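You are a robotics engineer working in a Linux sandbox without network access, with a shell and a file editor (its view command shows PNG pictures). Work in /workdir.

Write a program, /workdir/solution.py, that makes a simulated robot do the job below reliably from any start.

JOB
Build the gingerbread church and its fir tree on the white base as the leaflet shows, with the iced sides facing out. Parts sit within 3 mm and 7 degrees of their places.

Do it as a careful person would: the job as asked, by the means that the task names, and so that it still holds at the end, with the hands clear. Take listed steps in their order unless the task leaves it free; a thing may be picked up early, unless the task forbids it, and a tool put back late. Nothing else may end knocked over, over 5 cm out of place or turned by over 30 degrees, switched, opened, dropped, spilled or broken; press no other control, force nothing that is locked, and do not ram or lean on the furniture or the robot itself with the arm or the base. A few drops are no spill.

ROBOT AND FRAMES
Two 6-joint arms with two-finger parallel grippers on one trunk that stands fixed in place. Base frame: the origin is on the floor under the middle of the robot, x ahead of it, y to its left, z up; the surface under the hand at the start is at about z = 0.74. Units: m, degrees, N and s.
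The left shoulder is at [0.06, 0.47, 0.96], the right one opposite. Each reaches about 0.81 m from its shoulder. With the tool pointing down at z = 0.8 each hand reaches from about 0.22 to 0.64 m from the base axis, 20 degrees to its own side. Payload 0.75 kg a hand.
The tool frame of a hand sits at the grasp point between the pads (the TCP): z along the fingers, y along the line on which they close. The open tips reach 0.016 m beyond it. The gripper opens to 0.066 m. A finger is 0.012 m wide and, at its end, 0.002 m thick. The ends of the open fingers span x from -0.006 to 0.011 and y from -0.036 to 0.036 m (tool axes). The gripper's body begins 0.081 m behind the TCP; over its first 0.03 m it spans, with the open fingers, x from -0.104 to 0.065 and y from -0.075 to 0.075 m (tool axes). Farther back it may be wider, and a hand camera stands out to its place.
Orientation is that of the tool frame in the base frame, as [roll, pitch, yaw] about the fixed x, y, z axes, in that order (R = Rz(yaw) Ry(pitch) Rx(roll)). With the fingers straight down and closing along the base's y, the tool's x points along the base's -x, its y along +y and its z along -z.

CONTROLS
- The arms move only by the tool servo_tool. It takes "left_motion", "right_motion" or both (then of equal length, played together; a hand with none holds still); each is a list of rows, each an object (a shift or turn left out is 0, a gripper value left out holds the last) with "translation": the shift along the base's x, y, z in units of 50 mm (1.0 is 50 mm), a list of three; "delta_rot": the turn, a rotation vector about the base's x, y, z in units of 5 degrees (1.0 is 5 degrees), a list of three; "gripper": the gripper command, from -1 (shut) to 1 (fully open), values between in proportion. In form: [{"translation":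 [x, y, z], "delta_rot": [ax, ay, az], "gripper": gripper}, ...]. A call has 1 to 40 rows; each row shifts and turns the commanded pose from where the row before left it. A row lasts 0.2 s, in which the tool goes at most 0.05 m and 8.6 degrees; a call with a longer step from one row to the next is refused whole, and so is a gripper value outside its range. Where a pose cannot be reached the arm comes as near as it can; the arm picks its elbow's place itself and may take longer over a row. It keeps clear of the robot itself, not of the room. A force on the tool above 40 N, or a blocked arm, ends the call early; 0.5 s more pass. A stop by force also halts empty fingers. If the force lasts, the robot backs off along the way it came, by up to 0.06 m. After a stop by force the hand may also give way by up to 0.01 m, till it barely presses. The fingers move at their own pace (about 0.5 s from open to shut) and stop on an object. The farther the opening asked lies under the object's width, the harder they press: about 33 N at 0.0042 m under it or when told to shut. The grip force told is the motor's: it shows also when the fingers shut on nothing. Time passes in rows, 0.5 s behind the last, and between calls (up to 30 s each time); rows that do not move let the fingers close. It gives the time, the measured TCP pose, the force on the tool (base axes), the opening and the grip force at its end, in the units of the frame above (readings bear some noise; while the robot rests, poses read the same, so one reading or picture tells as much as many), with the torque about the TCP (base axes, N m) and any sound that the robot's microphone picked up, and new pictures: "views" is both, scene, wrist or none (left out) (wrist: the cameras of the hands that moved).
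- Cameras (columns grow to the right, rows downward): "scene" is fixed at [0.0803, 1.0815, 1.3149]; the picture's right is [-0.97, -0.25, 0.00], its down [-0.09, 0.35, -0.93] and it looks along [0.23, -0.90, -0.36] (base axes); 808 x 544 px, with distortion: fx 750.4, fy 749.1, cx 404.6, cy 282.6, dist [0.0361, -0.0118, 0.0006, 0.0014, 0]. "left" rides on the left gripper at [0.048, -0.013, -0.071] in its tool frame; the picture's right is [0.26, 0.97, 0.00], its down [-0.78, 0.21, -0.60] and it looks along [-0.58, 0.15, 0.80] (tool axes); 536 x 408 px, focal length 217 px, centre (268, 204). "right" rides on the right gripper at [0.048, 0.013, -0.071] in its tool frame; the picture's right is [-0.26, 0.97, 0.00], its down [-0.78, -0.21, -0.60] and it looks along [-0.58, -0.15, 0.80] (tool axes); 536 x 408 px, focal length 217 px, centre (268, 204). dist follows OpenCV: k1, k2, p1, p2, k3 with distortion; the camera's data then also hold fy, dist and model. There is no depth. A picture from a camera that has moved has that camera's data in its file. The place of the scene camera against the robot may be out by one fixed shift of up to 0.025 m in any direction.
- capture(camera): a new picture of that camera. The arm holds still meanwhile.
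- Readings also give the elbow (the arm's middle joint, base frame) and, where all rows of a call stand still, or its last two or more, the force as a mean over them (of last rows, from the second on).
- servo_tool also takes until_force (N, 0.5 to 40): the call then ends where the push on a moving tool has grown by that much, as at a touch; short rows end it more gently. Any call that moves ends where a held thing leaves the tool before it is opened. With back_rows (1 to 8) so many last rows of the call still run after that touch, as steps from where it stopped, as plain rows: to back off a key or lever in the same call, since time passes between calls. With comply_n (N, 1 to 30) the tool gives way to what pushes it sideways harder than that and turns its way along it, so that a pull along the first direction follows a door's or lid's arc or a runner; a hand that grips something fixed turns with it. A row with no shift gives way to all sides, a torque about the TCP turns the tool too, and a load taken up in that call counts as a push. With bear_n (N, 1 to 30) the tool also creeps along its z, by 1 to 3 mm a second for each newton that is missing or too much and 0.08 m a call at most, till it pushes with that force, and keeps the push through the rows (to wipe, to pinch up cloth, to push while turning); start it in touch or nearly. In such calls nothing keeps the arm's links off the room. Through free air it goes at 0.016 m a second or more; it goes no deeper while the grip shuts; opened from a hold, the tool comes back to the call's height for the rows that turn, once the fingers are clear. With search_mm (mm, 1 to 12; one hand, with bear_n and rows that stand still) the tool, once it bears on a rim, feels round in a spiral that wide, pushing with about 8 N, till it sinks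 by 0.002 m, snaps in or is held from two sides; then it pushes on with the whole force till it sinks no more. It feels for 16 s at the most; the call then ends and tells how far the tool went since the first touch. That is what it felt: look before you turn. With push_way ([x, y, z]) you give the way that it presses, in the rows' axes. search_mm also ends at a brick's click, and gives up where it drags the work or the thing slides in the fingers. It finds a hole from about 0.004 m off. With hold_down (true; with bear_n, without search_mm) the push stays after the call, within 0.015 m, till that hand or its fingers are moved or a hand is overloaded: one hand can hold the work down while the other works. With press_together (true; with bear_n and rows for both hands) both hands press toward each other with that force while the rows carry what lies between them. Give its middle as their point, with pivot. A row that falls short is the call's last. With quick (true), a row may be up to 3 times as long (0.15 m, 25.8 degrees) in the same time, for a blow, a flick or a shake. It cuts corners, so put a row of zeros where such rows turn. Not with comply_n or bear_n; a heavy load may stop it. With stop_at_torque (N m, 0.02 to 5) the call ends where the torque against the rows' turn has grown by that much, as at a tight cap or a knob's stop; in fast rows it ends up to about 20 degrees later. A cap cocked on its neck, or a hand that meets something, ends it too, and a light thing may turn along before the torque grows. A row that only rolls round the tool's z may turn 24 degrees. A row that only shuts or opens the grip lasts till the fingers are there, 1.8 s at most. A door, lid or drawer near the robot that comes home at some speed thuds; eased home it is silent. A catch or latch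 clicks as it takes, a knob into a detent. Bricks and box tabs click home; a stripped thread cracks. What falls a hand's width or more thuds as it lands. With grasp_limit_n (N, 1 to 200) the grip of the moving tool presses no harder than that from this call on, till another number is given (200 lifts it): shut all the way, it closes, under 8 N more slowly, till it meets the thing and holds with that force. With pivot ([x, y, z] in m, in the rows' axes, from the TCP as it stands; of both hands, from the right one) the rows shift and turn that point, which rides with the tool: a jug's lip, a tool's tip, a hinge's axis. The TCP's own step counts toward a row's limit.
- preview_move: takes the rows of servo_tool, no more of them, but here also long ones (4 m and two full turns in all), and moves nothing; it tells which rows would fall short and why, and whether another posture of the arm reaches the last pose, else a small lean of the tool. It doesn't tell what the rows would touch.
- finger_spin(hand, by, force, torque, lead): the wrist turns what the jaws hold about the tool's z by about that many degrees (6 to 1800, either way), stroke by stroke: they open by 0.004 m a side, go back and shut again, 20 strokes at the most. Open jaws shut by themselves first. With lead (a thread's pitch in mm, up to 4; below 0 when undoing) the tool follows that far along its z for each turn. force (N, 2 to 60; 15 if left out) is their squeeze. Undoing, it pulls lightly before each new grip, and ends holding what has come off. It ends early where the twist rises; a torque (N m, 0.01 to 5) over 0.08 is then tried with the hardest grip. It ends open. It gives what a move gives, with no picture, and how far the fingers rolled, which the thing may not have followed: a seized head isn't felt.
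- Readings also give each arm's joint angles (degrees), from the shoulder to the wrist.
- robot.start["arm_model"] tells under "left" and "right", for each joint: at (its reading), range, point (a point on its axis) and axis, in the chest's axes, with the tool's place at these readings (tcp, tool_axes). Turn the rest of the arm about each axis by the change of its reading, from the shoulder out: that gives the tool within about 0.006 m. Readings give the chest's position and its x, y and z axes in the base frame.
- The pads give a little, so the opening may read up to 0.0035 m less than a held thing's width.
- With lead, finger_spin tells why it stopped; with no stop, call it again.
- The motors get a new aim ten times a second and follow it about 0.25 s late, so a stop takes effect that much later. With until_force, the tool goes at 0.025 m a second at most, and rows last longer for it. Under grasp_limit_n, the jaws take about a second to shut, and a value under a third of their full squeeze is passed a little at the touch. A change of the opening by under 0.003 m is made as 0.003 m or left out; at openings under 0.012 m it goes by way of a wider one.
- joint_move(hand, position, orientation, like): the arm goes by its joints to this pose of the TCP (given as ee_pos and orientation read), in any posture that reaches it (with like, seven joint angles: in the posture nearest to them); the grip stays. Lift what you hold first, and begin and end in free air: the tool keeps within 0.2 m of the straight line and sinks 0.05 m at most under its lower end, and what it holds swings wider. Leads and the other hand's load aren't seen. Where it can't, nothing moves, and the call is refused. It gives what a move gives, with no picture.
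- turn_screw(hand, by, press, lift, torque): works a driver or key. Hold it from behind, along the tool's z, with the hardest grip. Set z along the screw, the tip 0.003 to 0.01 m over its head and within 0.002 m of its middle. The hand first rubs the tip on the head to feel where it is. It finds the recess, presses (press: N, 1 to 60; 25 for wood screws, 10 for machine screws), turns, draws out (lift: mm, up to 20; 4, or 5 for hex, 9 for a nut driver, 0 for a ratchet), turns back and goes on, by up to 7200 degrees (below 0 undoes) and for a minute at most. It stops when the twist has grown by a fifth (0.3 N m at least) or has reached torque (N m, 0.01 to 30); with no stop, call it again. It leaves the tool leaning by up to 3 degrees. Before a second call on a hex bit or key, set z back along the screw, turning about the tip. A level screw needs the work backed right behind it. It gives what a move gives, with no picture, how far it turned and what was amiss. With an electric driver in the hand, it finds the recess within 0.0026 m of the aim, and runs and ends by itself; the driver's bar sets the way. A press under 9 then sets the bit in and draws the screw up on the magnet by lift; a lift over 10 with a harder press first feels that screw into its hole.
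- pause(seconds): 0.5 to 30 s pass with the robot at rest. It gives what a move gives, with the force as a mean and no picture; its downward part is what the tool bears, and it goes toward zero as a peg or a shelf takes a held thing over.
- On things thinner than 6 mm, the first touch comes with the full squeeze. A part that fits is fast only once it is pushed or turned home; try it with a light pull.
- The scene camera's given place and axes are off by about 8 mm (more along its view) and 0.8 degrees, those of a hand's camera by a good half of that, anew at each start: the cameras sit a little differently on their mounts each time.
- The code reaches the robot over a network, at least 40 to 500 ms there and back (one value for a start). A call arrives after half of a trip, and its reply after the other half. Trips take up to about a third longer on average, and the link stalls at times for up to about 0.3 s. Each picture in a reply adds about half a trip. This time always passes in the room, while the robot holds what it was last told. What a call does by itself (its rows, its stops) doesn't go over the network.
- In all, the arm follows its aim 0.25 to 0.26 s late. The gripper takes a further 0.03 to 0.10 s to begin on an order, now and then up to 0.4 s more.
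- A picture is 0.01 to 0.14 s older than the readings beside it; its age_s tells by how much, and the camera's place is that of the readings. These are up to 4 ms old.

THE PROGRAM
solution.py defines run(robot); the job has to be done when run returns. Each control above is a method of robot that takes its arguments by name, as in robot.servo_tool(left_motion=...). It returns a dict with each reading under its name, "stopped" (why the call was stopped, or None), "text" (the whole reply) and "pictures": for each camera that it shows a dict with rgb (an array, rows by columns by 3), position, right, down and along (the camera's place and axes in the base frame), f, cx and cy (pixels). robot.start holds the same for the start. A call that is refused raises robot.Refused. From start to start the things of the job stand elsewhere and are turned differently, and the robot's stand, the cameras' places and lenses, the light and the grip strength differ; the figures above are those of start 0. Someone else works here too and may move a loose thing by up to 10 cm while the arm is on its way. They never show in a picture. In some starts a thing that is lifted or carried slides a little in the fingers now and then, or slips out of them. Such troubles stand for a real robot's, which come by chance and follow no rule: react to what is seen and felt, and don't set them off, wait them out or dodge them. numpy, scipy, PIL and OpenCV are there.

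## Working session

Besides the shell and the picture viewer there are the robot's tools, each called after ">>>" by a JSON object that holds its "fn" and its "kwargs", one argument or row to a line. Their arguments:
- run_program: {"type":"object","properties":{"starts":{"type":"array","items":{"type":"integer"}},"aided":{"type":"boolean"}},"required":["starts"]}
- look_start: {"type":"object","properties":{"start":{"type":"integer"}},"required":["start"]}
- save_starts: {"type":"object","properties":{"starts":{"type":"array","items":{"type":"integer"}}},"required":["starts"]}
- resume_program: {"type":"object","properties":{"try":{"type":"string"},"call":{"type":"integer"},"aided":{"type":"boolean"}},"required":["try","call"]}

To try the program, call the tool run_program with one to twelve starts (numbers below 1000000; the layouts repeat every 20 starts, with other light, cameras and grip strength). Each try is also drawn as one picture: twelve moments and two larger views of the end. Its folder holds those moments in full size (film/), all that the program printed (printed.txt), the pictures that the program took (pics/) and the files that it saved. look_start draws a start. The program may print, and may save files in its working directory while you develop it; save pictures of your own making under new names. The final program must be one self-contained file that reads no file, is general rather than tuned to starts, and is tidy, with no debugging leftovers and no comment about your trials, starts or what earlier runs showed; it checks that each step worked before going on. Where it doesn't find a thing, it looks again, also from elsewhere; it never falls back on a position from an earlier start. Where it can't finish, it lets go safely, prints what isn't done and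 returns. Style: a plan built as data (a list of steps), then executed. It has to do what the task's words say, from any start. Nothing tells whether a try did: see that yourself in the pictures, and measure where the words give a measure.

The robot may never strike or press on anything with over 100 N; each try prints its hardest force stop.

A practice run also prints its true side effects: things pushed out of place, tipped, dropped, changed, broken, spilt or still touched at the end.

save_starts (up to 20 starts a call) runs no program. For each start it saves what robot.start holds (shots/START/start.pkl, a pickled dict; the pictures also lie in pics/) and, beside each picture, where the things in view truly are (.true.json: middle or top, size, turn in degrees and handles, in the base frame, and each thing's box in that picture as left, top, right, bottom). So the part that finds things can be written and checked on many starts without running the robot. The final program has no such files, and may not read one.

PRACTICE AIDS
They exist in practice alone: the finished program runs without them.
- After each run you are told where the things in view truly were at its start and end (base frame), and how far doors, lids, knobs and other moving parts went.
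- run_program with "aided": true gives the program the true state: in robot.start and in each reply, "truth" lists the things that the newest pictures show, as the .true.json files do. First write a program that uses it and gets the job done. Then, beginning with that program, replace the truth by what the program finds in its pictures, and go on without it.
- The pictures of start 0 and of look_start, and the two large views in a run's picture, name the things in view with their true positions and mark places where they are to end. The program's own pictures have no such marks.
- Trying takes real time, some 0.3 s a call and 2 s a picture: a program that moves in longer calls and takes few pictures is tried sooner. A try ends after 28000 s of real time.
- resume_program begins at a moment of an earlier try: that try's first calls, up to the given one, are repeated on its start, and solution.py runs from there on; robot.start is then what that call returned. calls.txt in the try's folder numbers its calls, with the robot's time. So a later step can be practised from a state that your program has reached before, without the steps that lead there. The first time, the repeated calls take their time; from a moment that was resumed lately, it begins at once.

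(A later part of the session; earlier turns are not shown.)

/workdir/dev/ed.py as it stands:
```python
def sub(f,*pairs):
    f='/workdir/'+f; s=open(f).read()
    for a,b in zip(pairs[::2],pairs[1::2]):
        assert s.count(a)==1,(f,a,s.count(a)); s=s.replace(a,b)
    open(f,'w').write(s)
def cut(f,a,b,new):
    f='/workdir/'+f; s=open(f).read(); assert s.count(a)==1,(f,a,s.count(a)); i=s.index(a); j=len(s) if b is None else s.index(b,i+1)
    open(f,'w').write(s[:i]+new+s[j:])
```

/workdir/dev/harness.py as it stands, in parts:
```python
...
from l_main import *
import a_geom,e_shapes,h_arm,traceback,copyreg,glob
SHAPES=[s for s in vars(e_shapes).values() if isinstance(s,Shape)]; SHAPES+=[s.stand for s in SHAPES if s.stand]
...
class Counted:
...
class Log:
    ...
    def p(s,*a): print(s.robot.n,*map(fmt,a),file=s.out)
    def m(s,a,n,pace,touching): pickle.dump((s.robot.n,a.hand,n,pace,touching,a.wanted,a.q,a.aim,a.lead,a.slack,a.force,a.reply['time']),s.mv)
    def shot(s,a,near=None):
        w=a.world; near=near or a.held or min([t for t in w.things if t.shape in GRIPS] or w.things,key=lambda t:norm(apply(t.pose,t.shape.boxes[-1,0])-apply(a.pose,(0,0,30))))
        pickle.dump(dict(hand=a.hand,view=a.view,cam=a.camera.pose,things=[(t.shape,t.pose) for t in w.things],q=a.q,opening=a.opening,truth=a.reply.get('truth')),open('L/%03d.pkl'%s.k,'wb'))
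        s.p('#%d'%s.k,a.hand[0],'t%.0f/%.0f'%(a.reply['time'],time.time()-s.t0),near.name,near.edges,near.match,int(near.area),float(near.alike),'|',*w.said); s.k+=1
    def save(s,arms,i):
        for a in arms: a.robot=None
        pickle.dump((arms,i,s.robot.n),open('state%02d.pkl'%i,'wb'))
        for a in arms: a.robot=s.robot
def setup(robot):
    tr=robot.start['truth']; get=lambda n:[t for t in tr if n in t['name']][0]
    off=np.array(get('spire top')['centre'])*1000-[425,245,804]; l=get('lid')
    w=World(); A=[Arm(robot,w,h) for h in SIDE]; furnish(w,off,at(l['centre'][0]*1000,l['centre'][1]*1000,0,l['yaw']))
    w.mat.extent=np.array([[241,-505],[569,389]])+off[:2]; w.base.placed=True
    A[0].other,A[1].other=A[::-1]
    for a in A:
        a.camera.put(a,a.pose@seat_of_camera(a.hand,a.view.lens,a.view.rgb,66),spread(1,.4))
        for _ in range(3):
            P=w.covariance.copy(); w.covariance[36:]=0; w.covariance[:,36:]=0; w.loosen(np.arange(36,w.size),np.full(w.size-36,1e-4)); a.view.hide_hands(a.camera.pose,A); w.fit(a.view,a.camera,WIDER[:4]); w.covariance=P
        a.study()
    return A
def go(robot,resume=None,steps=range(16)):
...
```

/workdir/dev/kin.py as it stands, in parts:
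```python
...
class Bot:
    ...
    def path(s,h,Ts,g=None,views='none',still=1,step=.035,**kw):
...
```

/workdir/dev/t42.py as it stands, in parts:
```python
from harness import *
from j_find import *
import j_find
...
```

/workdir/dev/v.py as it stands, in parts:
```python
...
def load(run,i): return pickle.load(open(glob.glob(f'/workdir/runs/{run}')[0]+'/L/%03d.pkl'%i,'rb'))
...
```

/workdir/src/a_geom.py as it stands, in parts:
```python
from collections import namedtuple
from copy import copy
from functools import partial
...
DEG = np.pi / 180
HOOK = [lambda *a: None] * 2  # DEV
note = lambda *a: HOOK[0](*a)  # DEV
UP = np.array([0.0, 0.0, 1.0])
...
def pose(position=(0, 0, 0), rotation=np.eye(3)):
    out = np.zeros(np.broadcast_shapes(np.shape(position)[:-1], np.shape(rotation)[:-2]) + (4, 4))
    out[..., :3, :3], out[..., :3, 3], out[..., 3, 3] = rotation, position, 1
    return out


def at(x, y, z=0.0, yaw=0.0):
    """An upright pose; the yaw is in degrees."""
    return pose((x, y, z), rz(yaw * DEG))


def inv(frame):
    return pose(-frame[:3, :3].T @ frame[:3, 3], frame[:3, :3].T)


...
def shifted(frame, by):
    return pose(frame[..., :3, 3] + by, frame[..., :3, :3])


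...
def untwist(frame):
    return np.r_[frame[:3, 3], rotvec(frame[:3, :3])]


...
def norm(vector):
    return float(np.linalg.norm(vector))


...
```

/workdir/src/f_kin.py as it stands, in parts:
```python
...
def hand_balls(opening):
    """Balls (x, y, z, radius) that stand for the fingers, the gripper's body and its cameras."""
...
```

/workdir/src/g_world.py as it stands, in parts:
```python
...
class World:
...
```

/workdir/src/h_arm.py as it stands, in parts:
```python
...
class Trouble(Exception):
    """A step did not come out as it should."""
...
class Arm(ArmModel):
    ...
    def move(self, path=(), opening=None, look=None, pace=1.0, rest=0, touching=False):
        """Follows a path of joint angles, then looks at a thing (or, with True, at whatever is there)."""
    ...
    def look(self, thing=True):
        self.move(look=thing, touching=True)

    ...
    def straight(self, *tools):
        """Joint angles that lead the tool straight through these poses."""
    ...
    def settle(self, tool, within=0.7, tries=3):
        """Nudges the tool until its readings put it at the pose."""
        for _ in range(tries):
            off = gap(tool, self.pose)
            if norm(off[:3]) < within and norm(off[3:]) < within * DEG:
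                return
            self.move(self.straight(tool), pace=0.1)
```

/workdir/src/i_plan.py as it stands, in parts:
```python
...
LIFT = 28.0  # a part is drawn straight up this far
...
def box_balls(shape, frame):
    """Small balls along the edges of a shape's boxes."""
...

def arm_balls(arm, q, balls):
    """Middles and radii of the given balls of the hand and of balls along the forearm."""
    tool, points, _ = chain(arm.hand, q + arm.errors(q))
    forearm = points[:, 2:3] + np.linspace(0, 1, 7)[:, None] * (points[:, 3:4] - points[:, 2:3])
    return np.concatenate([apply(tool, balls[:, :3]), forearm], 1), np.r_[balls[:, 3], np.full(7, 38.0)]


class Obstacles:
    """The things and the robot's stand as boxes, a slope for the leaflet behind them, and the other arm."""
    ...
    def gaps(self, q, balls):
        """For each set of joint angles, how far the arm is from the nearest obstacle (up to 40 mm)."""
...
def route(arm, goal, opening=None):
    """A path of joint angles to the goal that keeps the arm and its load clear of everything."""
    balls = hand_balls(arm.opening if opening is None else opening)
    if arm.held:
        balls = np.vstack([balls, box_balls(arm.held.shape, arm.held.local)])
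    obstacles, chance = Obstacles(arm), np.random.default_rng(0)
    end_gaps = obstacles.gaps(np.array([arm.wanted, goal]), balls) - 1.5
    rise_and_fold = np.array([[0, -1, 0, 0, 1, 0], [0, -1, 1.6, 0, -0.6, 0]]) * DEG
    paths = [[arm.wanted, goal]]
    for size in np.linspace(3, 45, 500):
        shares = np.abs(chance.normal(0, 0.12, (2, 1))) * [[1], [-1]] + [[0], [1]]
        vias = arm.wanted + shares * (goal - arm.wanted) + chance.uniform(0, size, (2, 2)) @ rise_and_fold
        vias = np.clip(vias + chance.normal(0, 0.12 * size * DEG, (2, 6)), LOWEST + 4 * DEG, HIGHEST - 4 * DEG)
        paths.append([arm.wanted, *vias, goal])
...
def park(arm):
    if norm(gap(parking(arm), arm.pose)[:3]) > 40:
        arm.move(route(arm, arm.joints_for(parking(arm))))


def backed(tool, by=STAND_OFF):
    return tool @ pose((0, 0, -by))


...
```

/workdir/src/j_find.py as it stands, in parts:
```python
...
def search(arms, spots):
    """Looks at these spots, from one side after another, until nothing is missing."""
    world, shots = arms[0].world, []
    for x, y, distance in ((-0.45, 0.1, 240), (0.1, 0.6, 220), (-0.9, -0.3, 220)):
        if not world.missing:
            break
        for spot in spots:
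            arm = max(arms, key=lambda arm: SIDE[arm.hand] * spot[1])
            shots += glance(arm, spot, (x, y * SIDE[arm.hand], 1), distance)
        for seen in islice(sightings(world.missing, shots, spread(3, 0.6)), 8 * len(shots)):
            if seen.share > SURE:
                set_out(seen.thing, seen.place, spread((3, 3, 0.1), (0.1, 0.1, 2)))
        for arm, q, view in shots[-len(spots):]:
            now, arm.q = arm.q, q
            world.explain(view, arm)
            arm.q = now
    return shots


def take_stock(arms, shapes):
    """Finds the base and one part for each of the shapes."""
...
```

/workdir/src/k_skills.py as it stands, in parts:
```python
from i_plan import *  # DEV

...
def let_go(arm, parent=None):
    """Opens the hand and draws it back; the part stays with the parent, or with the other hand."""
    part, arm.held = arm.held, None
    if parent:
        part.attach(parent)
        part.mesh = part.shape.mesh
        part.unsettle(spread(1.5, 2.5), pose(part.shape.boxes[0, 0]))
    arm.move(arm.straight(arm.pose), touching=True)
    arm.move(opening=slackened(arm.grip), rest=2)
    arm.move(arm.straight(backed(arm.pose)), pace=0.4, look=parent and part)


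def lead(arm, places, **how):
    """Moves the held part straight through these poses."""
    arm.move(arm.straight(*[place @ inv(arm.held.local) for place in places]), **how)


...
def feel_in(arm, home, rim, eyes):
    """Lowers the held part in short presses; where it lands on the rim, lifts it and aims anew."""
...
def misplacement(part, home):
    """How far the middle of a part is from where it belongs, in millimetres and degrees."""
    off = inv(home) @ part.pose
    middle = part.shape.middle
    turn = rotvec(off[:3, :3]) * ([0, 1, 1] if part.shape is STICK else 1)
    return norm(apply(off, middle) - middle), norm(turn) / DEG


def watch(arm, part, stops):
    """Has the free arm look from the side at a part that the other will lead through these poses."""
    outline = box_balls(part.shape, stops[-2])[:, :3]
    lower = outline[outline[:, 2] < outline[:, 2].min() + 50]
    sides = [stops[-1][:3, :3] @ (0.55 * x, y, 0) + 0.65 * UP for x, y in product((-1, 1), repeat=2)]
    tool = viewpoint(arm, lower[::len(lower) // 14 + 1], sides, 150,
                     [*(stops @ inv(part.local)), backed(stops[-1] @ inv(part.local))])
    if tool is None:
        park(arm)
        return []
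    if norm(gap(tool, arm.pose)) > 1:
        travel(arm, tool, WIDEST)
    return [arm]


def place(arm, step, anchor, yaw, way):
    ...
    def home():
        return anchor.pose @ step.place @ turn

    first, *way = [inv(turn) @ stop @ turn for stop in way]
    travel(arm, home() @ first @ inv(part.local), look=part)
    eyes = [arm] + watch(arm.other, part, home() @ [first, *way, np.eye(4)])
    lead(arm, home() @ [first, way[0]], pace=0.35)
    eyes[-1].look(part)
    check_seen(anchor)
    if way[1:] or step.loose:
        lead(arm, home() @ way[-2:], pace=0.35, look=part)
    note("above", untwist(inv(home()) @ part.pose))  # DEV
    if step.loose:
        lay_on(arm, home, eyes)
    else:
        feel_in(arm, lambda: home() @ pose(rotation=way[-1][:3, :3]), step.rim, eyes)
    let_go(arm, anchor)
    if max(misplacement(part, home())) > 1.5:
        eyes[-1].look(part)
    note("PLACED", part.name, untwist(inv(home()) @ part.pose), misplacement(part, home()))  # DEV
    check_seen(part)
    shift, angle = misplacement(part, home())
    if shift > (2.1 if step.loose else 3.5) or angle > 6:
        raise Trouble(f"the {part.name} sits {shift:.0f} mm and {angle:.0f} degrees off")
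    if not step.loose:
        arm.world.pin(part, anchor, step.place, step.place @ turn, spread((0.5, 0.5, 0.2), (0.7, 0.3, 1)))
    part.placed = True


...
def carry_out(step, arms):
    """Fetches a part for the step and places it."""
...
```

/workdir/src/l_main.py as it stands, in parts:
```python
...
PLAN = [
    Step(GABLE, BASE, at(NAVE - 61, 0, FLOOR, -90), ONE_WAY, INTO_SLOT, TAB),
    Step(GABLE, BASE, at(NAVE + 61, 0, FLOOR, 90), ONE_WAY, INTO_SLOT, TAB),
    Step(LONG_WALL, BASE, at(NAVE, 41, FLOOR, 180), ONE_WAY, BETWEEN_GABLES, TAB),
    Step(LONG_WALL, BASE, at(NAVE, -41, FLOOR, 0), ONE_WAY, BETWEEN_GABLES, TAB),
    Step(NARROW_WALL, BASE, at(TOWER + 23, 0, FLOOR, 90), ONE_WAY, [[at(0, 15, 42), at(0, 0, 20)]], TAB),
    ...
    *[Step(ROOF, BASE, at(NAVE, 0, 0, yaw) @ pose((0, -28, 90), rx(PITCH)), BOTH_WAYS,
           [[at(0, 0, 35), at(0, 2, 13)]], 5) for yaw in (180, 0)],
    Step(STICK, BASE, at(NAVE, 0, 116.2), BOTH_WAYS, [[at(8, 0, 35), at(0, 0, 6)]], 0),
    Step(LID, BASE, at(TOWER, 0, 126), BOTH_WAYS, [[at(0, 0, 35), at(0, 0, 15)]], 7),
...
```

```bash
cd /workdir/dev && python3 - <<'E'
from ed import *
sub('src/k_skills.py','''    if way[1:] or step.loose:
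        lead(arm, home() @ way[-2:], pace=0.35, look=part)''','''    if way[1:]:
        lead(arm, home() @ way[1:], pace=0.3, look=part)''','''    if step.loose:
        lay_on(arm, home, eyes)
    else:
        feel_in(arm, lambda: home() @ pose(rotation=way[-1][:3, :3]), step.rim, eyes)
''','''    if step.rim:
        feel_in(arm, lambda: home() @ pose(rotation=way[-1][:3, :3]), step.rim, eyes)
    else:
        line_up(arm, lambda: home() @ way[-1])
''','(2.1 if step.loose else 3.5)','(3.5 if step.rim else 2.0) + 0.2 * len(arm.failed)','if not step.loose:','if step.rim:',
'part.placed = True','part.placed = step',
'''    arm.move(arm.straight(arm.pose), touching=True)
''','''    if norm(arm.wanted - arm.q) > 0.1 * DEG:
        arm.move([arm.q], touching=True)
''','''def watch(''','''def line_up(arm, target):
    """Holds a part that has no socket still where it is to be let go."""
    for attempt in range(4):
        off = max(misplacement(arm.held, target()))
        note("line", untwist(inv(target()) @ arm.held.pose))  # DEV
        if off < 0.8 + 0.2 * attempt:
            return
        arm.settle(target() @ inv(arm.held.local), 0.8)
        arm.look()


def watch(''')
sub('src/l_main.py','at(0, 2, 13)]], 5)','at(0, 2, 13), at(0, 1.2, 1.5)]], 0)','[[at(8, 0, 35), at(0, 0, 6)]]','[[at(8, 0, 35), at(2, 0, 16), at(0, 0, 6)]]')
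open('/workdir/src/l_main.py','a').write('''ATTEMPTS = 6  # at any one step


def unfinished(world):
    return [step for step in PLAN if not any(thing.placed is step for thing in world.things)]


def build(arms):
    """Works through the plan; after a mishap it gets clear, finds what was lost and tries the step again."""
    world, mishaps = arms[0].world, []
    take_stock(arms, [step.shape for step in PLAN])
    while unfinished(world):
        HOOK[2](arms, mishaps)  # DEV
        try:
            if mishaps:
                recover(arms, mishaps[-1])
            if world.missing:
                raise Trouble(f"the {world.missing[0].name} is nowhere to be seen")
            carry_out(unfinished(world)[0], arms)
            mishaps, arms[0].failed, arms[1].failed = [], [], []
        except Trouble as trouble:
            note("TROUBLE", trouble)  # DEV
            mishaps.append(trouble)
            if len(mishaps) == ATTEMPTS:
                raise


def run(robot):
    world = World()
    arms = [Arm(robot, world, hand) for hand in SIDE]
    arms[1].other, arms[0].other = arms
    try:
        build(arms)
    except (Trouble, robot.Refused) as trouble:
        print(f"Stopped: {trouble}. Not in place:", ", ".join(step.shape.name for step in unfinished(world)))
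    for arm in arms:
        with suppress(Trouble):
            withdraw(arm)
            park(arm)
''')
open('/workdir/src/k_skills.py','a').write('''

def withdraw(arm):
    """Gets a hand that is close to something clear: straight up with a part, straight back without."""
    if Obstacles(arm).gaps(arm.q[None], loaded_balls(arm))[0] < 8:
        arm.move(arm.straight(shifted(arm.pose, UP * LIFT) if arm.held else backed(arm.pose)), pace=0.3, look=True)


def recover(arms, trouble):
    """Gets the hands clear after a mishap and finds what has gone missing."""
    world, lost = arms[0].world, getattr(trouble, "thing", None)
    for arm in arms:
        arm.failed += [arm.grip] if arm.grip else []
        if arm.held and arm.squeeze < 1.5:
            arm.held = None
        if arm.held and arm.held.parent is not arm:
            let_go(arm)
    for arm in sorted(arms, key=lambda arm: arm.held is not None):
        with suppress(Trouble):
            withdraw(arm)
    spots = []
    if lost in world.things and not any(arm.held is lost for arm in arms):
        spots, lost.mesh, lost.placed = [lost.pose[:2, 3]], lost.shape.mesh, lost.shape is BASE
        world.things.remove(lost)
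        world.missing.append(lost)
    for where in (spots, world.spots):
        search([arm for arm in arms if not arm.held], where)
''')
sub('src/k_skills.py','from i_plan','from j_find')
sub('src/a_geom.py','from copy','from contextlib import suppress\nfrom copy','None] * 2','None] * 3')
sub('src/i_plan.py','''    balls = hand_balls(arm.opening if opening is None else opening)
    if arm.held:
        balls = np.vstack([balls, box_balls(arm.held.shape, arm.held.local)])
    obstacles, chance = Obstacles(arm), np''','''    balls, obstacles, chance = loaded_balls(arm, opening), Obstacles(arm), np''','''def arm_balls(''','''def loaded_balls(arm, opening=None):
    """Balls for a hand and what it holds."""
    return np.vstack([hand_balls(opening or arm.opening), *([box_balls(arm.held.shape, arm.held.local)] if arm.held else [])])


def arm_balls(''')
sub('src/j_find.py','if not world.missing:','if not (world.missing and spots):')
cut('dev/harness.py','def setup(',None,'''def go(robot,resume=None,last=16):
    robot=Counted(robot); log=Log(robot)
    def step(arms,mishaps):
        w=arms[0].world; i=[s is unfinished(w)[0] for s in PLAN].index(True)
        if not mishaps: log.save(arms,i); log.p('STEP',i,PLAN[i].shape.name)
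        if i>=last or (last==0 and w.missing): raise SystemExit
    HOOK[2]=step
    try:
        if resume:
            arms,first,robot.n=pickle.load(open(resume,'rb')); it=iter(arms)
            for a in arms: a.robot=robot
            l_main.World=lambda:arms[0].world; l_main.Arm=lambda *a:next(it); l_main.take_stock=lambda *a:0
        l_main.run(robot)
    except SystemExit: pass
    except Exception: traceback.print_exc(file=log.out)
''')
sub('dev/harness.py','import a_geom,','import l_main,a_geom,','a.lead,a.slack,','a.lead,0,',"truth=a.reply.get('truth'))","truth=a.reply.get('truth'),focus=w.things.index(near) if near in w.things else 0,n=s.robot.n)")
E
cat > ../solution.py <<'E'
import sys; sys.path[:0]=['/workdir/src','/workdir/dev']
from harness import go
def run(robot): go(robot,last=0)
E
python3 fake.py 3; cut -c1-200 /tmp/fk/out.txt | tail -30
```

```text
Stopped: the left hand's camera does not find the base. Not in place: gable wall, gable wall, long wall, long wall, narrow tower wall, narrow tower wall, wide tower wall, wide tower wall, roof, roof, peppermint stick, tower lid, fir tree foot, spire foot, fir tree top, spire top
9 21.699999999999964 4.4314656257629395
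1 #0 l t1/0 mat 1 0.00 0 0.00 | 0.65
2 #1 l t3/1 mat 1 0.00 0 0.00 | 0.65
3 #2 l t5/2 mat 1 0.00 0 0.00 | 0.65
4 #3 l t7/2 mat 1 0.00 0 0.00 | 0.65
5 #4 l t10/3 mat 1 0.00 0 0.00 | 0.65
6 #5 l t13/3 mat 1 0.00 0 0.00 | 0.65
7 #6 l t15/4 mat 1 0.00 0 0.00 | 0.65
```

>>> {"fn": "run_program", "kwargs": {
  "starts": [1,12,19,3],
  "aided": true
}}

```text
start 1: the program ran to its end; ended at 30 s after 10 calls; force stops 0; side effects: none; picture: runs/017_start1/film.png
truly, at the start (base frame, m): gingerbread gable wall middle [0.48, -0.17, 0.802], turned -90.0 degrees; gingerbread gable wall middle [0.48, -0.315, 0.802], turned -90.0 degrees; gingerbread long wall middle [0.39, -0.185, 0.785], turned -90.0 degrees; gingerbread long wall middle [0.39, -0.325, 0.785], turned -90.0 degrees; gingerbread narrow tower wall middle [0.48, 0.44, 0.813], turned -90.0 degrees; gingerbread narrow tower wall middle [0.48, 0.355, 0.813], turned -90.0 degrees; gingerbread wide tower wall middle [0.48, 0.265, 0.813], turned -90.0 degrees; gingerbread wide tower wall middle [0.375, 0.425, 0.813], turned -90.0 degrees; gingerbread spire foot middle [0.375, 0.27, 0.779], turned -90.0 degrees; gingerbread spire top middle [0.375, 0.345, 0.804], turned -90.0 degrees; gingerbread fir tree foot middle [0.265, 0.31, 0.777], turned -90.0 degrees; gingerbread fir tree top middle [0.265, 0.41, 0.787], turned -90.0 degrees; gingerbread roof middle [0.25, -0.05, 0.762], turned -90.0 degrees; gingerbread roof middle [0.25, 0.14, 0.762], turned -90.0 degrees; peppermint stick middle [0.245, -0.28, 0.763], turned -90.0 degrees; gingerbread tower lid middle [0.331, -0.229, 0.757], turned 100.0 degrees
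truly, at the end (base frame, m): gingerbread gable wall middle [0.48, -0.17, 0.802], turned -90.0 degrees; gingerbread gable wall middle [0.48, -0.315, 0.802], turned -90.0 degrees; gingerbread long wall middle [0.39, -0.185, 0.785], turned -90.0 degrees; gingerbread long wall middle [0.39, -0.325, 0.785], turned -90.0 degrees; gingerbread narrow tower wall middle [0.48, 0.44, 0.813], turned -90.0 degrees; gingerbread narrow tower wall middle [0.48, 0.355, 0.813], turned -90.0 degrees; gingerbread wide tower wall middle [0.48, 0.265, 0.813], turned -90.0 degrees; gingerbread wide tower wall middle [0.375, 0.425, 0.813], turned -90.0 degrees; gingerbread spire foot middle [0.375, 0.27, 0.779], turned -90.0 degrees; gingerbread spire top middle [0.375, 0.345, 0.804], turned -90.0 degrees; gingerbread fir tree foot middle [0.265, 0.31, 0.777], turned -90.0 degrees; gingerbread fir tree top middle [0.265, 0.41, 0.787], turned -90.0 degrees; gingerbread roof middle [0.25, -0.05, 0.762], turned -90.0 degrees; gingerbread roof middle [0.25, 0.14, 0.762], turned -90.0 degrees; peppermint stick middle [0.245, -0.28, 0.763], turned -90.0 degrees; gingerbread tower lid middle [0.331, -0.229, 0.757], turned 100.0 degrees

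start 12: the program ran to its end; ended at 32 s after 11 calls; force stops 0; side effects: none; picture: runs/017_start12/film.png
truly, at the start (base frame, m): gingerbread gable wall middle [0.53, -0.12, 0.802], turned -90.0 degrees; gingerbread gable wall middle [0.53, -0.265, 0.802], turned -90.0 degrees; gingerbread long wall middle [0.44, -0.135, 0.785], turned -90.0 degrees; gingerbread long wall middle [0.44, -0.275, 0.785], turned -90.0 degrees; gingerbread narrow tower wall middle [0.53, 0.49, 0.813], turned -90.0 degrees; gingerbread narrow tower wall middle [0.53, 0.405, 0.813], turned -90.0 degrees; gingerbread wide tower wall middle [0.53, 0.315, 0.813], turned -90.0 degrees; gingerbread wide tower wall middle [0.425, 0.475, 0.813], turned -90.0 degrees; gingerbread spire foot middle [0.425, 0.32, 0.779], turned -90.0 degrees; gingerbread spire top middle [0.425, 0.395, 0.804], turned -90.0 degrees; gingerbread fir tree foot middle [0.315, 0.36, 0.777], turned -90.0 degrees; gingerbread fir tree top middle [0.315, 0.46, 0.787], turned -90.0 degrees; gingerbread roof middle [0.3, 0.0, 0.762], turned -90.0 degrees; gingerbread roof middle [0.3, 0.19, 0.762], turned -90.0 degrees; peppermint stick middle [0.295, -0.23, 0.763], turned -90.0 degrees; gingerbread tower lid middle [0.363, -0.338, 0.757], turned 70.0 degrees
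truly, at the end (base frame, m): gingerbread gable wall middle [0.53, -0.12, 0.802], turned -90.0 degrees; gingerbread gable wall middle [0.53, -0.265, 0.802], turned -90.0 degrees; gingerbread long wall middle [0.44, -0.135, 0.785], turned -90.0 degrees; gingerbread long wall middle [0.44, -0.275, 0.785], turned -90.0 degrees; gingerbread narrow tower wall middle [0.53, 0.49, 0.813], turned -90.0 degrees; gingerbread narrow tower wall middle [0.53, 0.405, 0.813], turned -90.0 degrees; gingerbread wide tower wall middle [0.53, 0.315, 0.813], turned -90.0 degrees; gingerbread wide tower wall middle [0.425, 0.475, 0.813], turned -90.0 degrees; gingerbread spire foot middle [0.425, 0.32, 0.779], turned -90.0 degrees; gingerbread spire top middle [0.425, 0.395, 0.804], turned -90.0 degrees; gingerbread fir tree foot middle [0.315, 0.36, 0.777], turned -90.0 degrees; gingerbread fir tree top middle [0.315, 0.46, 0.787], turned -90.0 degrees; gingerbread roof middle [0.3, 0.0, 0.762], turned -90.0 degrees; gingerbread roof middle [0.3, 0.19, 0.762], turned -90.0 degrees; peppermint stick middle [0.295, -0.23, 0.763], turned -90.0 degrees; gingerbread tower lid middle [0.363, -0.338, 0.757], turned 70.0 degrees

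start 19: the program ran to its end; ended at 27 s after 11 calls; force stops 0; side effects: none; picture: runs/017_start19/film.png
truly, at the start (base frame, m): gingerbread gable wall middle [0.58, -0.22, 0.802], turned -90.0 degrees; gingerbread gable wall middle [0.58, -0.365, 0.802], turned -90.0 degrees; gingerbread long wall middle [0.49, -0.235, 0.785], turned -90.0 degrees; gingerbread long wall middle [0.49, -0.375, 0.785], turned -90.0 degrees; gingerbread narrow tower wall middle [0.58, 0.39, 0.813], turned -90.0 degrees; gingerbread narrow tower wall middle [0.58, 0.305, 0.813], turned -90.0 degrees; gingerbread wide tower wall middle [0.58, 0.215, 0.813], turned -90.0 degrees; gingerbread wide tower wall middle [0.475, 0.375, 0.813], turned -90.0 degrees; gingerbread spire foot middle [0.475, 0.22, 0.779], turned -90.0 degrees; gingerbread spire top middle [0.475, 0.295, 0.804], turned -90.0 degrees; gingerbread fir tree foot middle [0.365, 0.26, 0.777], turned -90.0 degrees; gingerbread fir tree top middle [0.365, 0.36, 0.787], turned -90.0 degrees; gingerbread roof middle [0.35, -0.1, 0.762], turned -90.0 degrees; gingerbread roof middle [0.35, 0.09, 0.762], turned -90.0 degrees; peppermint stick middle [0.345, -0.33, 0.763], turned -90.0 degrees; gingerbread tower lid middle [0.422, -0.292, 0.757], turned -29.0 degrees
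truly, at the end (base frame, m): gingerbread gable wall middle [0.58, -0.22, 0.802], turned -90.0 degrees; gingerbread gable wall middle [0.58, -0.365, 0.802], turned -90.0 degrees; gingerbread long wall middle [0.49, -0.235, 0.785], turned -90.0 degrees; gingerbread long wall middle [0.49, -0.375, 0.785], turned -90.0 degrees; gingerbread narrow tower wall middle [0.58, 0.39, 0.813], turned -90.0 degrees; gingerbread narrow tower wall middle [0.58, 0.305, 0.813], turned -90.0 degrees; gingerbread wide tower wall middle [0.58, 0.215, 0.813], turned -90.0 degrees; gingerbread wide tower wall middle [0.475, 0.375, 0.813], turned -90.0 degrees; gingerbread spire foot middle [0.475, 0.22, 0.779], turned -90.0 degrees; gingerbread spire top middle [0.475, 0.295, 0.804], turned -90.0 degrees; gingerbread fir tree foot middle [0.365, 0.26, 0.777], turned -90.0 degrees; gingerbread fir tree top middle [0.365, 0.36, 0.787], turned -90.0 degrees; gingerbread roof middle [0.35, -0.1, 0.762], turned -90.0 degrees; gingerbread roof middle [0.35, 0.09, 0.762], turned -90.0 degrees; peppermint stick middle [0.345, -0.33, 0.763], turned -90.0 degrees; gingerbread tower lid middle [0.422, -0.292, 0.757], turned -29.0 degrees

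start 3: the program ran to its end; ended at 30 s after 11 calls; force stops 0; side effects: none; picture: runs/017_start3/film.png
truly, at the start (base frame, m): gingerbread gable wall middle [0.53, -0.32, 0.802], turned -90.0 degrees; gingerbread gable wall middle [0.53, -0.465, 0.802], turned -90.0 degrees; gingerbread long wall middle [0.44, -0.335, 0.785], turned -90.0 degrees; gingerbread long wall middle [0.44, -0.475, 0.785], turned -90.0 degrees; gingerbread narrow tower wall middle [0.53, 0.29, 0.813], turned -90.0 degrees; gingerbread narrow tower wall middle [0.53, 0.205, 0.813], turned -90.0 degrees; gingerbread wide tower wall middle [0.53, 0.115, 0.813], turned -90.0 degrees; gingerbread wide tower wall middle [0.425, 0.275, 0.813], turned -90.0 degrees; gingerbread spire foot middle [0.425, 0.12, 0.779], turned -90.0 degrees; gingerbread spire top middle [0.425, 0.195, 0.804], turned -90.0 degrees; gingerbread fir tree foot middle [0.315, 0.16, 0.777], turned -90.0 degrees; gingerbread fir tree top middle [0.315, 0.26, 0.787], turned -90.0 degrees; gingerbread roof middle [0.3, -0.2, 0.762], turned -90.0 degrees; gingerbread roof middle [0.3, -0.01, 0.762], turned -90.0 degrees; peppermint stick middle [0.295, -0.43, 0.763], turned -90.0 degrees; gingerbread tower lid middle [0.37, -0.452, 0.757], turned -167.0 degrees
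truly, at the end (base frame, m): gingerbread gable wall middle [0.53, -0.32, 0.802], turned -90.0 degrees; gingerbread gable wall middle [0.53, -0.465, 0.802], turned -90.0 degrees; gingerbread long wall middle [0.44, -0.335, 0.785], turned -90.0 degrees; gingerbread long wall middle [0.44, -0.475, 0.785], turned -90.0 degrees; gingerbread narrow tower wall middle [0.53, 0.29, 0.813], turned -90.0 degrees; gingerbread narrow tower wall middle [0.53, 0.205, 0.813], turned -90.0 degrees; gingerbread wide tower wall middle [0.53, 0.115, 0.813], turned -90.0 degrees; gingerbread wide tower wall middle [0.425, 0.275, 0.813], turned -90.0 degrees; gingerbread spire foot middle [0.425, 0.12, 0.779], turned -90.0 degrees; gingerbread spire top middle [0.425, 0.195, 0.804], turned -90.0 degrees; gingerbread fir tree foot middle [0.315, 0.16, 0.777], turned -90.0 degrees; gingerbread fir tree top middle [0.315, 0.26, 0.787], turned -90.0 degrees; gingerbread roof middle [0.3, -0.2, 0.762], turned -90.0 degrees; gingerbread roof middle [0.3, -0.01, 0.762], turned -90.0 degrees; peppermint stick middle [0.295, -0.43, 0.763], turned -90.0 degrees; gingerbread tower lid middle [0.37, -0.452, 0.757], turned -167.0 degrees
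```

```bash
cd /workdir; cut -c1-170 runs/017_start1/out.txt; for s in 12 19 3; do grep -c patch runs/017_start$s/out.txt; tail -3 runs/017_start$s/out.txt; done
```

```text
1 #0 l t1/2 mat 1 0.00 0 0.00 | 0.65
1 patch [407.5  50. ] 1.02 base 728 0.92 base 122 0.45
1 #1 l t1/3 base 1252 0.95 20570 0.99 | 0.94
2 #2 r t3/6 base 1129 0.40 23430 0.99 | 0.41 0.37
2 patch [420.   37.5] 0.88 base 765 0.91 base -366 0.02
2 #3 r t3/7 base 1125 0.41 23274 0.99 | 0.41 0.37
3 #4 r t7/12 base 702 0.80 6827 0.98 | 0.78
4 #5 r t11/17 base 219 0.50 5229 0.99 | 0.53 0.50
5 #6 r t14/21 base 1870 0.85 37655 1.00 | 0.02 0.81
6 #7 r t17/26 base 856 0.89 12527 1.00 | 0.87
7 #8 l t20/29 base 931 0.84 12781 0.99 | 0.83
8 #9 l t23/34 base 1595 0.96 25324 0.99 | 0.95
9 #10 l t27/39 base 290 0.59 2994 1.00 | 0.59
10 #11 l t30/43 base 0 0.00 0 0.00 | 0.65
10 patch [257.5 -42.5] 1.81 roof 2044 0.81
10 patch [260. 415.] 1.78 fir tree top 397 0.89 spire top 148 0.52 fir tree foot 60 0.47
10 patch [252.5 147.5] 1.74 roof 2393 0.79
10 patch [ 257.5 -272.5] 1.73 peppermint stick 354 0.75
10 patch [262.5 315. ] 1.68 fir tree foot 596 0.86 spire foot -119 0.25 spire top -254 0.22
10 patch [370. 355.] 1.57 spire top 826 0.86 spire foot 30 0.38 narrow tower wall -85 0.28
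10 patch [372.5 280. ] 1.56 spire foot 446 0.75 narrow tower wall -56 0.30 wide tower wall -120 0.25
10 patch [ 342.5 -222.5] 1.56 tower lid 737 0.83 tower lid 119 0.43
10 patch [475.  277.5] 1.32 wide tower wall 1086 0.86 narrow tower wall 511 0.62 wide tower wall 362 0.70
10 patch [370. 435.] 1.28 wide tower wall 672 0.87 wide tower wall 228 0.62 narrow tower wall -67 0.24
10 patch [ 402.5 -315. ] 1.24 long wall 1255 0.86 long wall 242 0.50 narrow tower wall -78 0.27
10 patch [472.5 367.5] 1.20 narrow tower wall 991 0.76 narrow tower wall 312 0.64
10 patch [ 400.  -177.5] 1.20 long wall 904 0.73 long wall 186 0.46 gable wall -150 0.25
10 patch [ 257.5 -222.5] 1.09 narrow tower wall -286 0.01 narrow tower wall -470 0.01
10 patch [ 255.  -312.5] 1.07 narrow tower wall -153 0.03 narrow tower wall -266 0.01
10 patch [470.  452.5] 1.06 narrow tower wall 536 0.75 narrow tower wall 197 0.65
10 patch [370. 300.] 0.87 gable wall -294 0.18 gable wall -801 0.08
10 patch [372.5 320. ] 0.86 gable wall -313 0.18 gable wall -856 0.07
10 patch [ 180.  -207.5] 0.84 gable wall -214 0.00 gable wall -215 0.00
10 patch [ 487.5 -167.5] 0.84 gable wall 1462 0.90 gable wall 349 0.58
10 patch [185.  -5.] 0.82 gable wall -182 0.09 gable wall -280 0.00
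10 patch [ 257.5 -252.5] 0.81 gable wall -269 0.12 gable wall -491 0.08
10 patch [175. 285.] 0.80 gable wall -107 0.20 gable wall -211 0.15
10 patch [185.  15.] 0.79 gable wall -183 0.09 gable wall -280 0.00
10 patch [182.5 257.5] 0.78 gable wall -87 0.21 gable wall -189 0.15
10 patch [185. -25.] 0.77 gable wall -183 0.09 gable wall -278 0.01
10 patch [ 257.5 -292.5] 0.75 gable wall -266 0.12 gable wall -456 0.09
10 patch [170.  387.5] 0.73 gable wall -102 0.14 gable wall -132 0.12
10 patch [182.5 125. ] 0.73 gable wall -1 0.35 gable wall -65 0.18
10 patch [185. -45.] 0.73 gable wall -197 0.09 gable wall -223 0.00
10 patch [ 490.  -302.5] 0.72 gable wall 646 0.87 gable wall 214 0.60
10 STEP 0 gable wall
30
11 patch [312.5 387.5] 0.72 gable wall -367 0.18 gable wall -444 0.15
11 patch [ 527.5 -122.5] 0.72 gable wall 1586 0.91 gable wall 320 0.57
11 STEP 0 gable wall
38
11 patch [270.  90.] 0.74 gable wall -145 0.19 gable wall -322 0.01
11 patch [ 570. -225.] 0.72 gable wall 1433 0.90 gable wall 284 0.55
11 STEP 0 gable wall
19
11 patch [ 520.  -332.5] 0.81 gable wall 965 0.89 gable wall 170 0.54
11 patch [ 520. -460.] 0.81 gable wall 1516 0.92 gable wall 305 0.58
11 STEP 0 gable wall
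```

```bash
cd /workdir && ls -la . src dev runs | head -150 && wc -l src/*.py
```

```text
.:
total 36
drwxr-xr-x  8 agent agent 4096 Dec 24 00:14 .
drwxr-xr-x 22 root  root  4096 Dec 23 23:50 ..
drwxr-xr-x  3 agent agent 4096 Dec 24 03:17 dev
drwxr-xr-x  2 agent agent 4096 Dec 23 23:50 pics
drwxr-xr-x 32 agent agent 4096 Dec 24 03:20 runs
drwxr-xr-x 22 agent agent 4096 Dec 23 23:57 shots
-rw-r--r--  1 agent agent  113 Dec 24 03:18 solution.py
drwxr-xr-x  3 agent agent 4096 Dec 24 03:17 src
drwxr-xr-x  3 agent agent 4096 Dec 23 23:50 start0

dev:
total 74948
drwxr-xr-x 3 agent agent     4096 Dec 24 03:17 .
drwxr-xr-x 8 agent agent     4096 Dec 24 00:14 ..
-rw-r--r-- 1 agent agent     3729 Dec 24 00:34 P.json
-rw-r--r-- 1 agent agent 23638947 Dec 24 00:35 V.pkl
-rw-r--r-- 1 agent agent 52657416 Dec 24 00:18 W.pkl
drwxr-xr-x 2 agent agent     4096 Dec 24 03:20 __pycache__
-rw-r--r-- 1 agent agent     1491 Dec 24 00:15 armfit.py
-rw-r--r-- 1 agent agent     2660 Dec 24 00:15 ba.py
-rw-r--r-- 1 agent agent     3548 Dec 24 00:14 boot.py
-rw-r--r-- 1 agent agent     1874 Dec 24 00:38 common.py
-rw-r--r-- 1 agent agent      383 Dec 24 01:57 ed.py
-rw-r--r-- 1 agent agent      960 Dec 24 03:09 ev.py
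-rw-r--r-- 1 agent agent      775 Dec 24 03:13 ev2.py
-rw-r--r-- 1 agent agent     1639 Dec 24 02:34 fake.py
-rw-r--r-- 1 agent agent     2305 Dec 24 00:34 fing.pkl
-rw-r--r-- 1 agent agent      673 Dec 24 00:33 fing.py
-rw-r--r-- 1 agent agent     3656 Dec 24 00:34 fing2.py
-rw-r--r-- 1 agent agent     1091 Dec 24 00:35 fing3.pkl
-rw-r--r-- 1 agent agent     4024 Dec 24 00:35 fing3.py
-rw-r--r-- 1 agent agent     3103 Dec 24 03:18 harness.py
-rw-r--r-- 1 agent agent     4153 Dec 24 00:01 kin.py
-rw-r--r-- 1 agent agent      846 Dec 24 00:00 mont.py
-rw-r--r-- 1 agent agent      635 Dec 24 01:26 plot.py
-rw-r--r-- 1 agent agent     8071 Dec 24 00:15 pmodel.py
-rw-r--r-- 1 agent agent      754 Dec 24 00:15 r1.py
-rw-r--r-- 1 agent agent      829 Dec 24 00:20 r2.py
-rw-r--r-- 1 agent agent    68006 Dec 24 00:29 ramp11.pkl
-rw-r--r-- 1 agent agent    68006 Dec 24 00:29 ramp4.pkl
-rw-r--r-- 1 agent agent     1481 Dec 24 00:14 rect.py
-rw-r--r-- 1 agent agent      147 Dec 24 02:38 s.sh
-rw-r--r-- 1 agent agent      386 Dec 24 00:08 show.py
-rw-r--r-- 1 agent agent       94 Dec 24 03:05 stub.py
-rw-r--r-- 1 agent agent     2431 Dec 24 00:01 survey.py
-rw-r--r-- 1 agent agent     1210 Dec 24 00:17 t1.py
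-rw-r--r-- 1 agent agent     1007 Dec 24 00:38 t10.py
-rw-r--r-- 1 agent agent      217 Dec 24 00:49 t11.py
-rw-r--r-- 1 agent agent      241 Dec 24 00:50 t12.py
-rw-r--r-- 1 agent agent      611 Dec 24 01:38 t13.py
-rw-r--r-- 1 agent agent      954 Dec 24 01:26 t14.py
-rw-r--r-- 1 agent agent      466 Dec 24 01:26 t15.py
-rw-r--r-- 1 agent agent      582 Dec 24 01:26 t16.py
-rw-r--r-- 1 agent agent      782 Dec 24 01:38 t17.py
-rw-r--r-- 1 agent agent      775 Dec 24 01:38 t18.py
-rw-r--r-- 1 agent agent      992 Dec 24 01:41 t19.py
-rw-r--r-- 1 agent agent     1046 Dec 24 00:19 t2.py
-rw-r--r-- 1 agent agent      688 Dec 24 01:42 t20.py
-rw-r--r-- 1 agent agent      914 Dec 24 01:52 t21.py
-rw-r--r-- 1 agent agent      746 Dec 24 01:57 t22.py
-rw-r--r-- 1 agent agent      891 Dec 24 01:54 t23.py
-rw-r--r-- 1 agent agent      727 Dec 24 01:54 t24.py
-rw-r--r-- 1 agent agent      503 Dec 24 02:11 t25.py
-rw-r--r-- 1 agent agent     1055 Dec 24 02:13 t26.py
-rw-r--r-- 1 agent agent      925 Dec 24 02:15 t27.py
-rw-r--r-- 1 agent agent      493 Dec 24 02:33 t28.py
-rw-r--r-- 1 agent agent     1307 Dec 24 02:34 t29.py
-rw-r--r-- 1 agent agent      767 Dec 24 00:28 t3.py
-rw-r--r-- 1 agent agent      310 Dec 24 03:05 t30.py
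-rw-r--r-- 1 agent agent      445 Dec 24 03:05 t31.py
-rw-r--r-- 1 agent agent     2219 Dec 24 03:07 t32.py
-rw-r--r-- 1 agent agent      372 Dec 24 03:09 t33.py
-rw-r--r-- 1 agent agent      417 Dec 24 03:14 t34.py
-rw-r--r-- 1 agent agent      591 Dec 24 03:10 t35.py
-rw-r--r-- 1 agent agent     1078 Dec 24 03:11 t36.py
-rw-r--r-- 1 agent agent     1325 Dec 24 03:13 t37.py
-rw-r--r-- 1 agent agent      764 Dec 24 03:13 t38.py
-rw-r--r-- 1 agent agent      457 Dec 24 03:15 t39.py
-rw-r--r-- 1 agent agent      612 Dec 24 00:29 t4.py
-rw-r--r-- 1 agent agent      850 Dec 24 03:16 t40.py
-rw-r--r-- 1 agent agent      472 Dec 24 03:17 t41.py
-rw-r--r-- 1 agent agent      779 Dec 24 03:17 t42.py
-rw-r--r-- 1 agent agent      993 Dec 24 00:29 t5.py
-rw-r--r-- 1 agent agent      688 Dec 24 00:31 t6.py
-rw-r--r-- 1 agent agent      465 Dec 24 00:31 t7.py
-rw-r--r-- 1 agent agent      250 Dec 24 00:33 t8.py
-rw-r--r-- 1 agent agent      695 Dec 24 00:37 t9.py
-rw-r--r-- 1 agent agent      946 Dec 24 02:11 v.py
-rw-r--r-- 1 agent agent      978 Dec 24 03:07 z.py

runs:
total 128
drwxr-xr-x 32 agent agent 4096 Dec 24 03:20 .
drwxr-xr-x  8 agent agent 4096 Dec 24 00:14 ..
drwxr-xr-x  3 agent agent 4096 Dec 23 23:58 002_start3
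drwxr-xr-x  4 agent agent 4096 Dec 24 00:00 003_start0
drwxr-xr-x  4 agent agent 4096 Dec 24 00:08 004_start4
drwxr-xr-x  4 agent agent 4096 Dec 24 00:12 005_start1
drwxr-xr-x  4 agent agent 4096 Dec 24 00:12 005_start4
drwxr-xr-x  4 agent agent 4096 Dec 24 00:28 006_start11
drwxr-xr-x  4 agent agent 4096 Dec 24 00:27 006_start4
drwxr-xr-x  4 agent agent 4096 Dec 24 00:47 007_start0
drwxr-xr-x  4 agent agent 4096 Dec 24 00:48 007_start16
drwxr-xr-x  4 agent agent 4096 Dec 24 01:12 008_start0
drwxr-xr-x  4 agent agent 4096 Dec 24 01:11 008_start16
drwxr-xr-x  4 agent agent 4096 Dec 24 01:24 009_start16
drwxr-xr-x  4 agent agent 4096 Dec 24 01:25 009_start8
drwxr-xr-x  4 agent agent 4096 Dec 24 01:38 010_start16
drwxr-xr-x  4 agent agent 4096 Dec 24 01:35 010_start8
drwxr-xr-x  4 agent agent 4096 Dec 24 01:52 011_start16
drwxr-xr-x  4 agent agent 4096 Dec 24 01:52 011_start8
drwxr-xr-x  5 agent agent 4096 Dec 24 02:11 012_start0
drwxr-xr-x  5 agent agent 4096 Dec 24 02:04 012_start13
drwxr-xr-x  5 agent agent 4096 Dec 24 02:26 013_start13
drwxr-xr-x  5 agent agent 4096 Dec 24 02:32 013_start20
drwxr-xr-x  5 agent agent 4096 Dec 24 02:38 014_start13
drwxr-xr-x  5 agent agent 4096 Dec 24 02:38 014_start20
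drwxr-xr-x  5 agent agent 4096 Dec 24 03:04 015_start13
drwxr-xr-x  5 agent agent 4096 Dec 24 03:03 015_start20
drwxr-xr-x  4 agent agent 4096 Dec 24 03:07 016_start20
drwxr-xr-x  5 agent agent 4096 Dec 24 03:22 017_start1
drwxr-xr-x  5 agent agent 4096 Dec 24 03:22 017_start12
drwxr-xr-x  5 agent agent 4096 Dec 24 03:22 017_start19
drwxr-xr-x  5 agent agent 4096 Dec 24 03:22 017_start3

src:
total 124
drwxr-xr-x 3 agent agent  4096 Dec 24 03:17 .
drwxr-xr-x 8 agent agent  4096 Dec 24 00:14 ..
drwxr-xr-x 2 agent agent  4096 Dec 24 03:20 __pycache__
-rw-r--r-- 1 agent agent  2678 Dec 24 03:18 a_geom.py
-rw-r--r-- 1 agent agent  5933 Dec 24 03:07 c_render.py
-rw-r--r-- 1 agent agent  6665 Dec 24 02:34 d_match.py
-rw-r--r-- 1 agent agent  9194 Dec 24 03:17 e_shapes.py
-rw-r--r-- 1 agent agent  6484 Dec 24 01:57 f_kin.py
-rw-r--r-- 1 agent agent 12764 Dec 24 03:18 g_world.py
-rw-r--r-- 1 agent agent  6986 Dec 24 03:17 h_arm.py
-rw-r--r-- 1 agent agent 16478 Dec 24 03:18 i_plan.py
-rw-r--r-- 1 agent agent  9403 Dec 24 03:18 j_find.py
-rw-r--r-- 1 agent agent 10231 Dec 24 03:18 k_skills.py
-rw-r--r-- 1 agent agent  3167 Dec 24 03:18 l_main.py
   98 src/a_geom.py
  124 src/c_render.py
  119 src/d_match.py
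  194 src/e_shapes.py
  120 src/f_kin.py
  265 src/g_world.py
  138 src/h_arm.py
  308 src/i_plan.py
  186 src/j_find.py
  244 src/k_skills.py
   67 src/l_main.py
 1863 total
```

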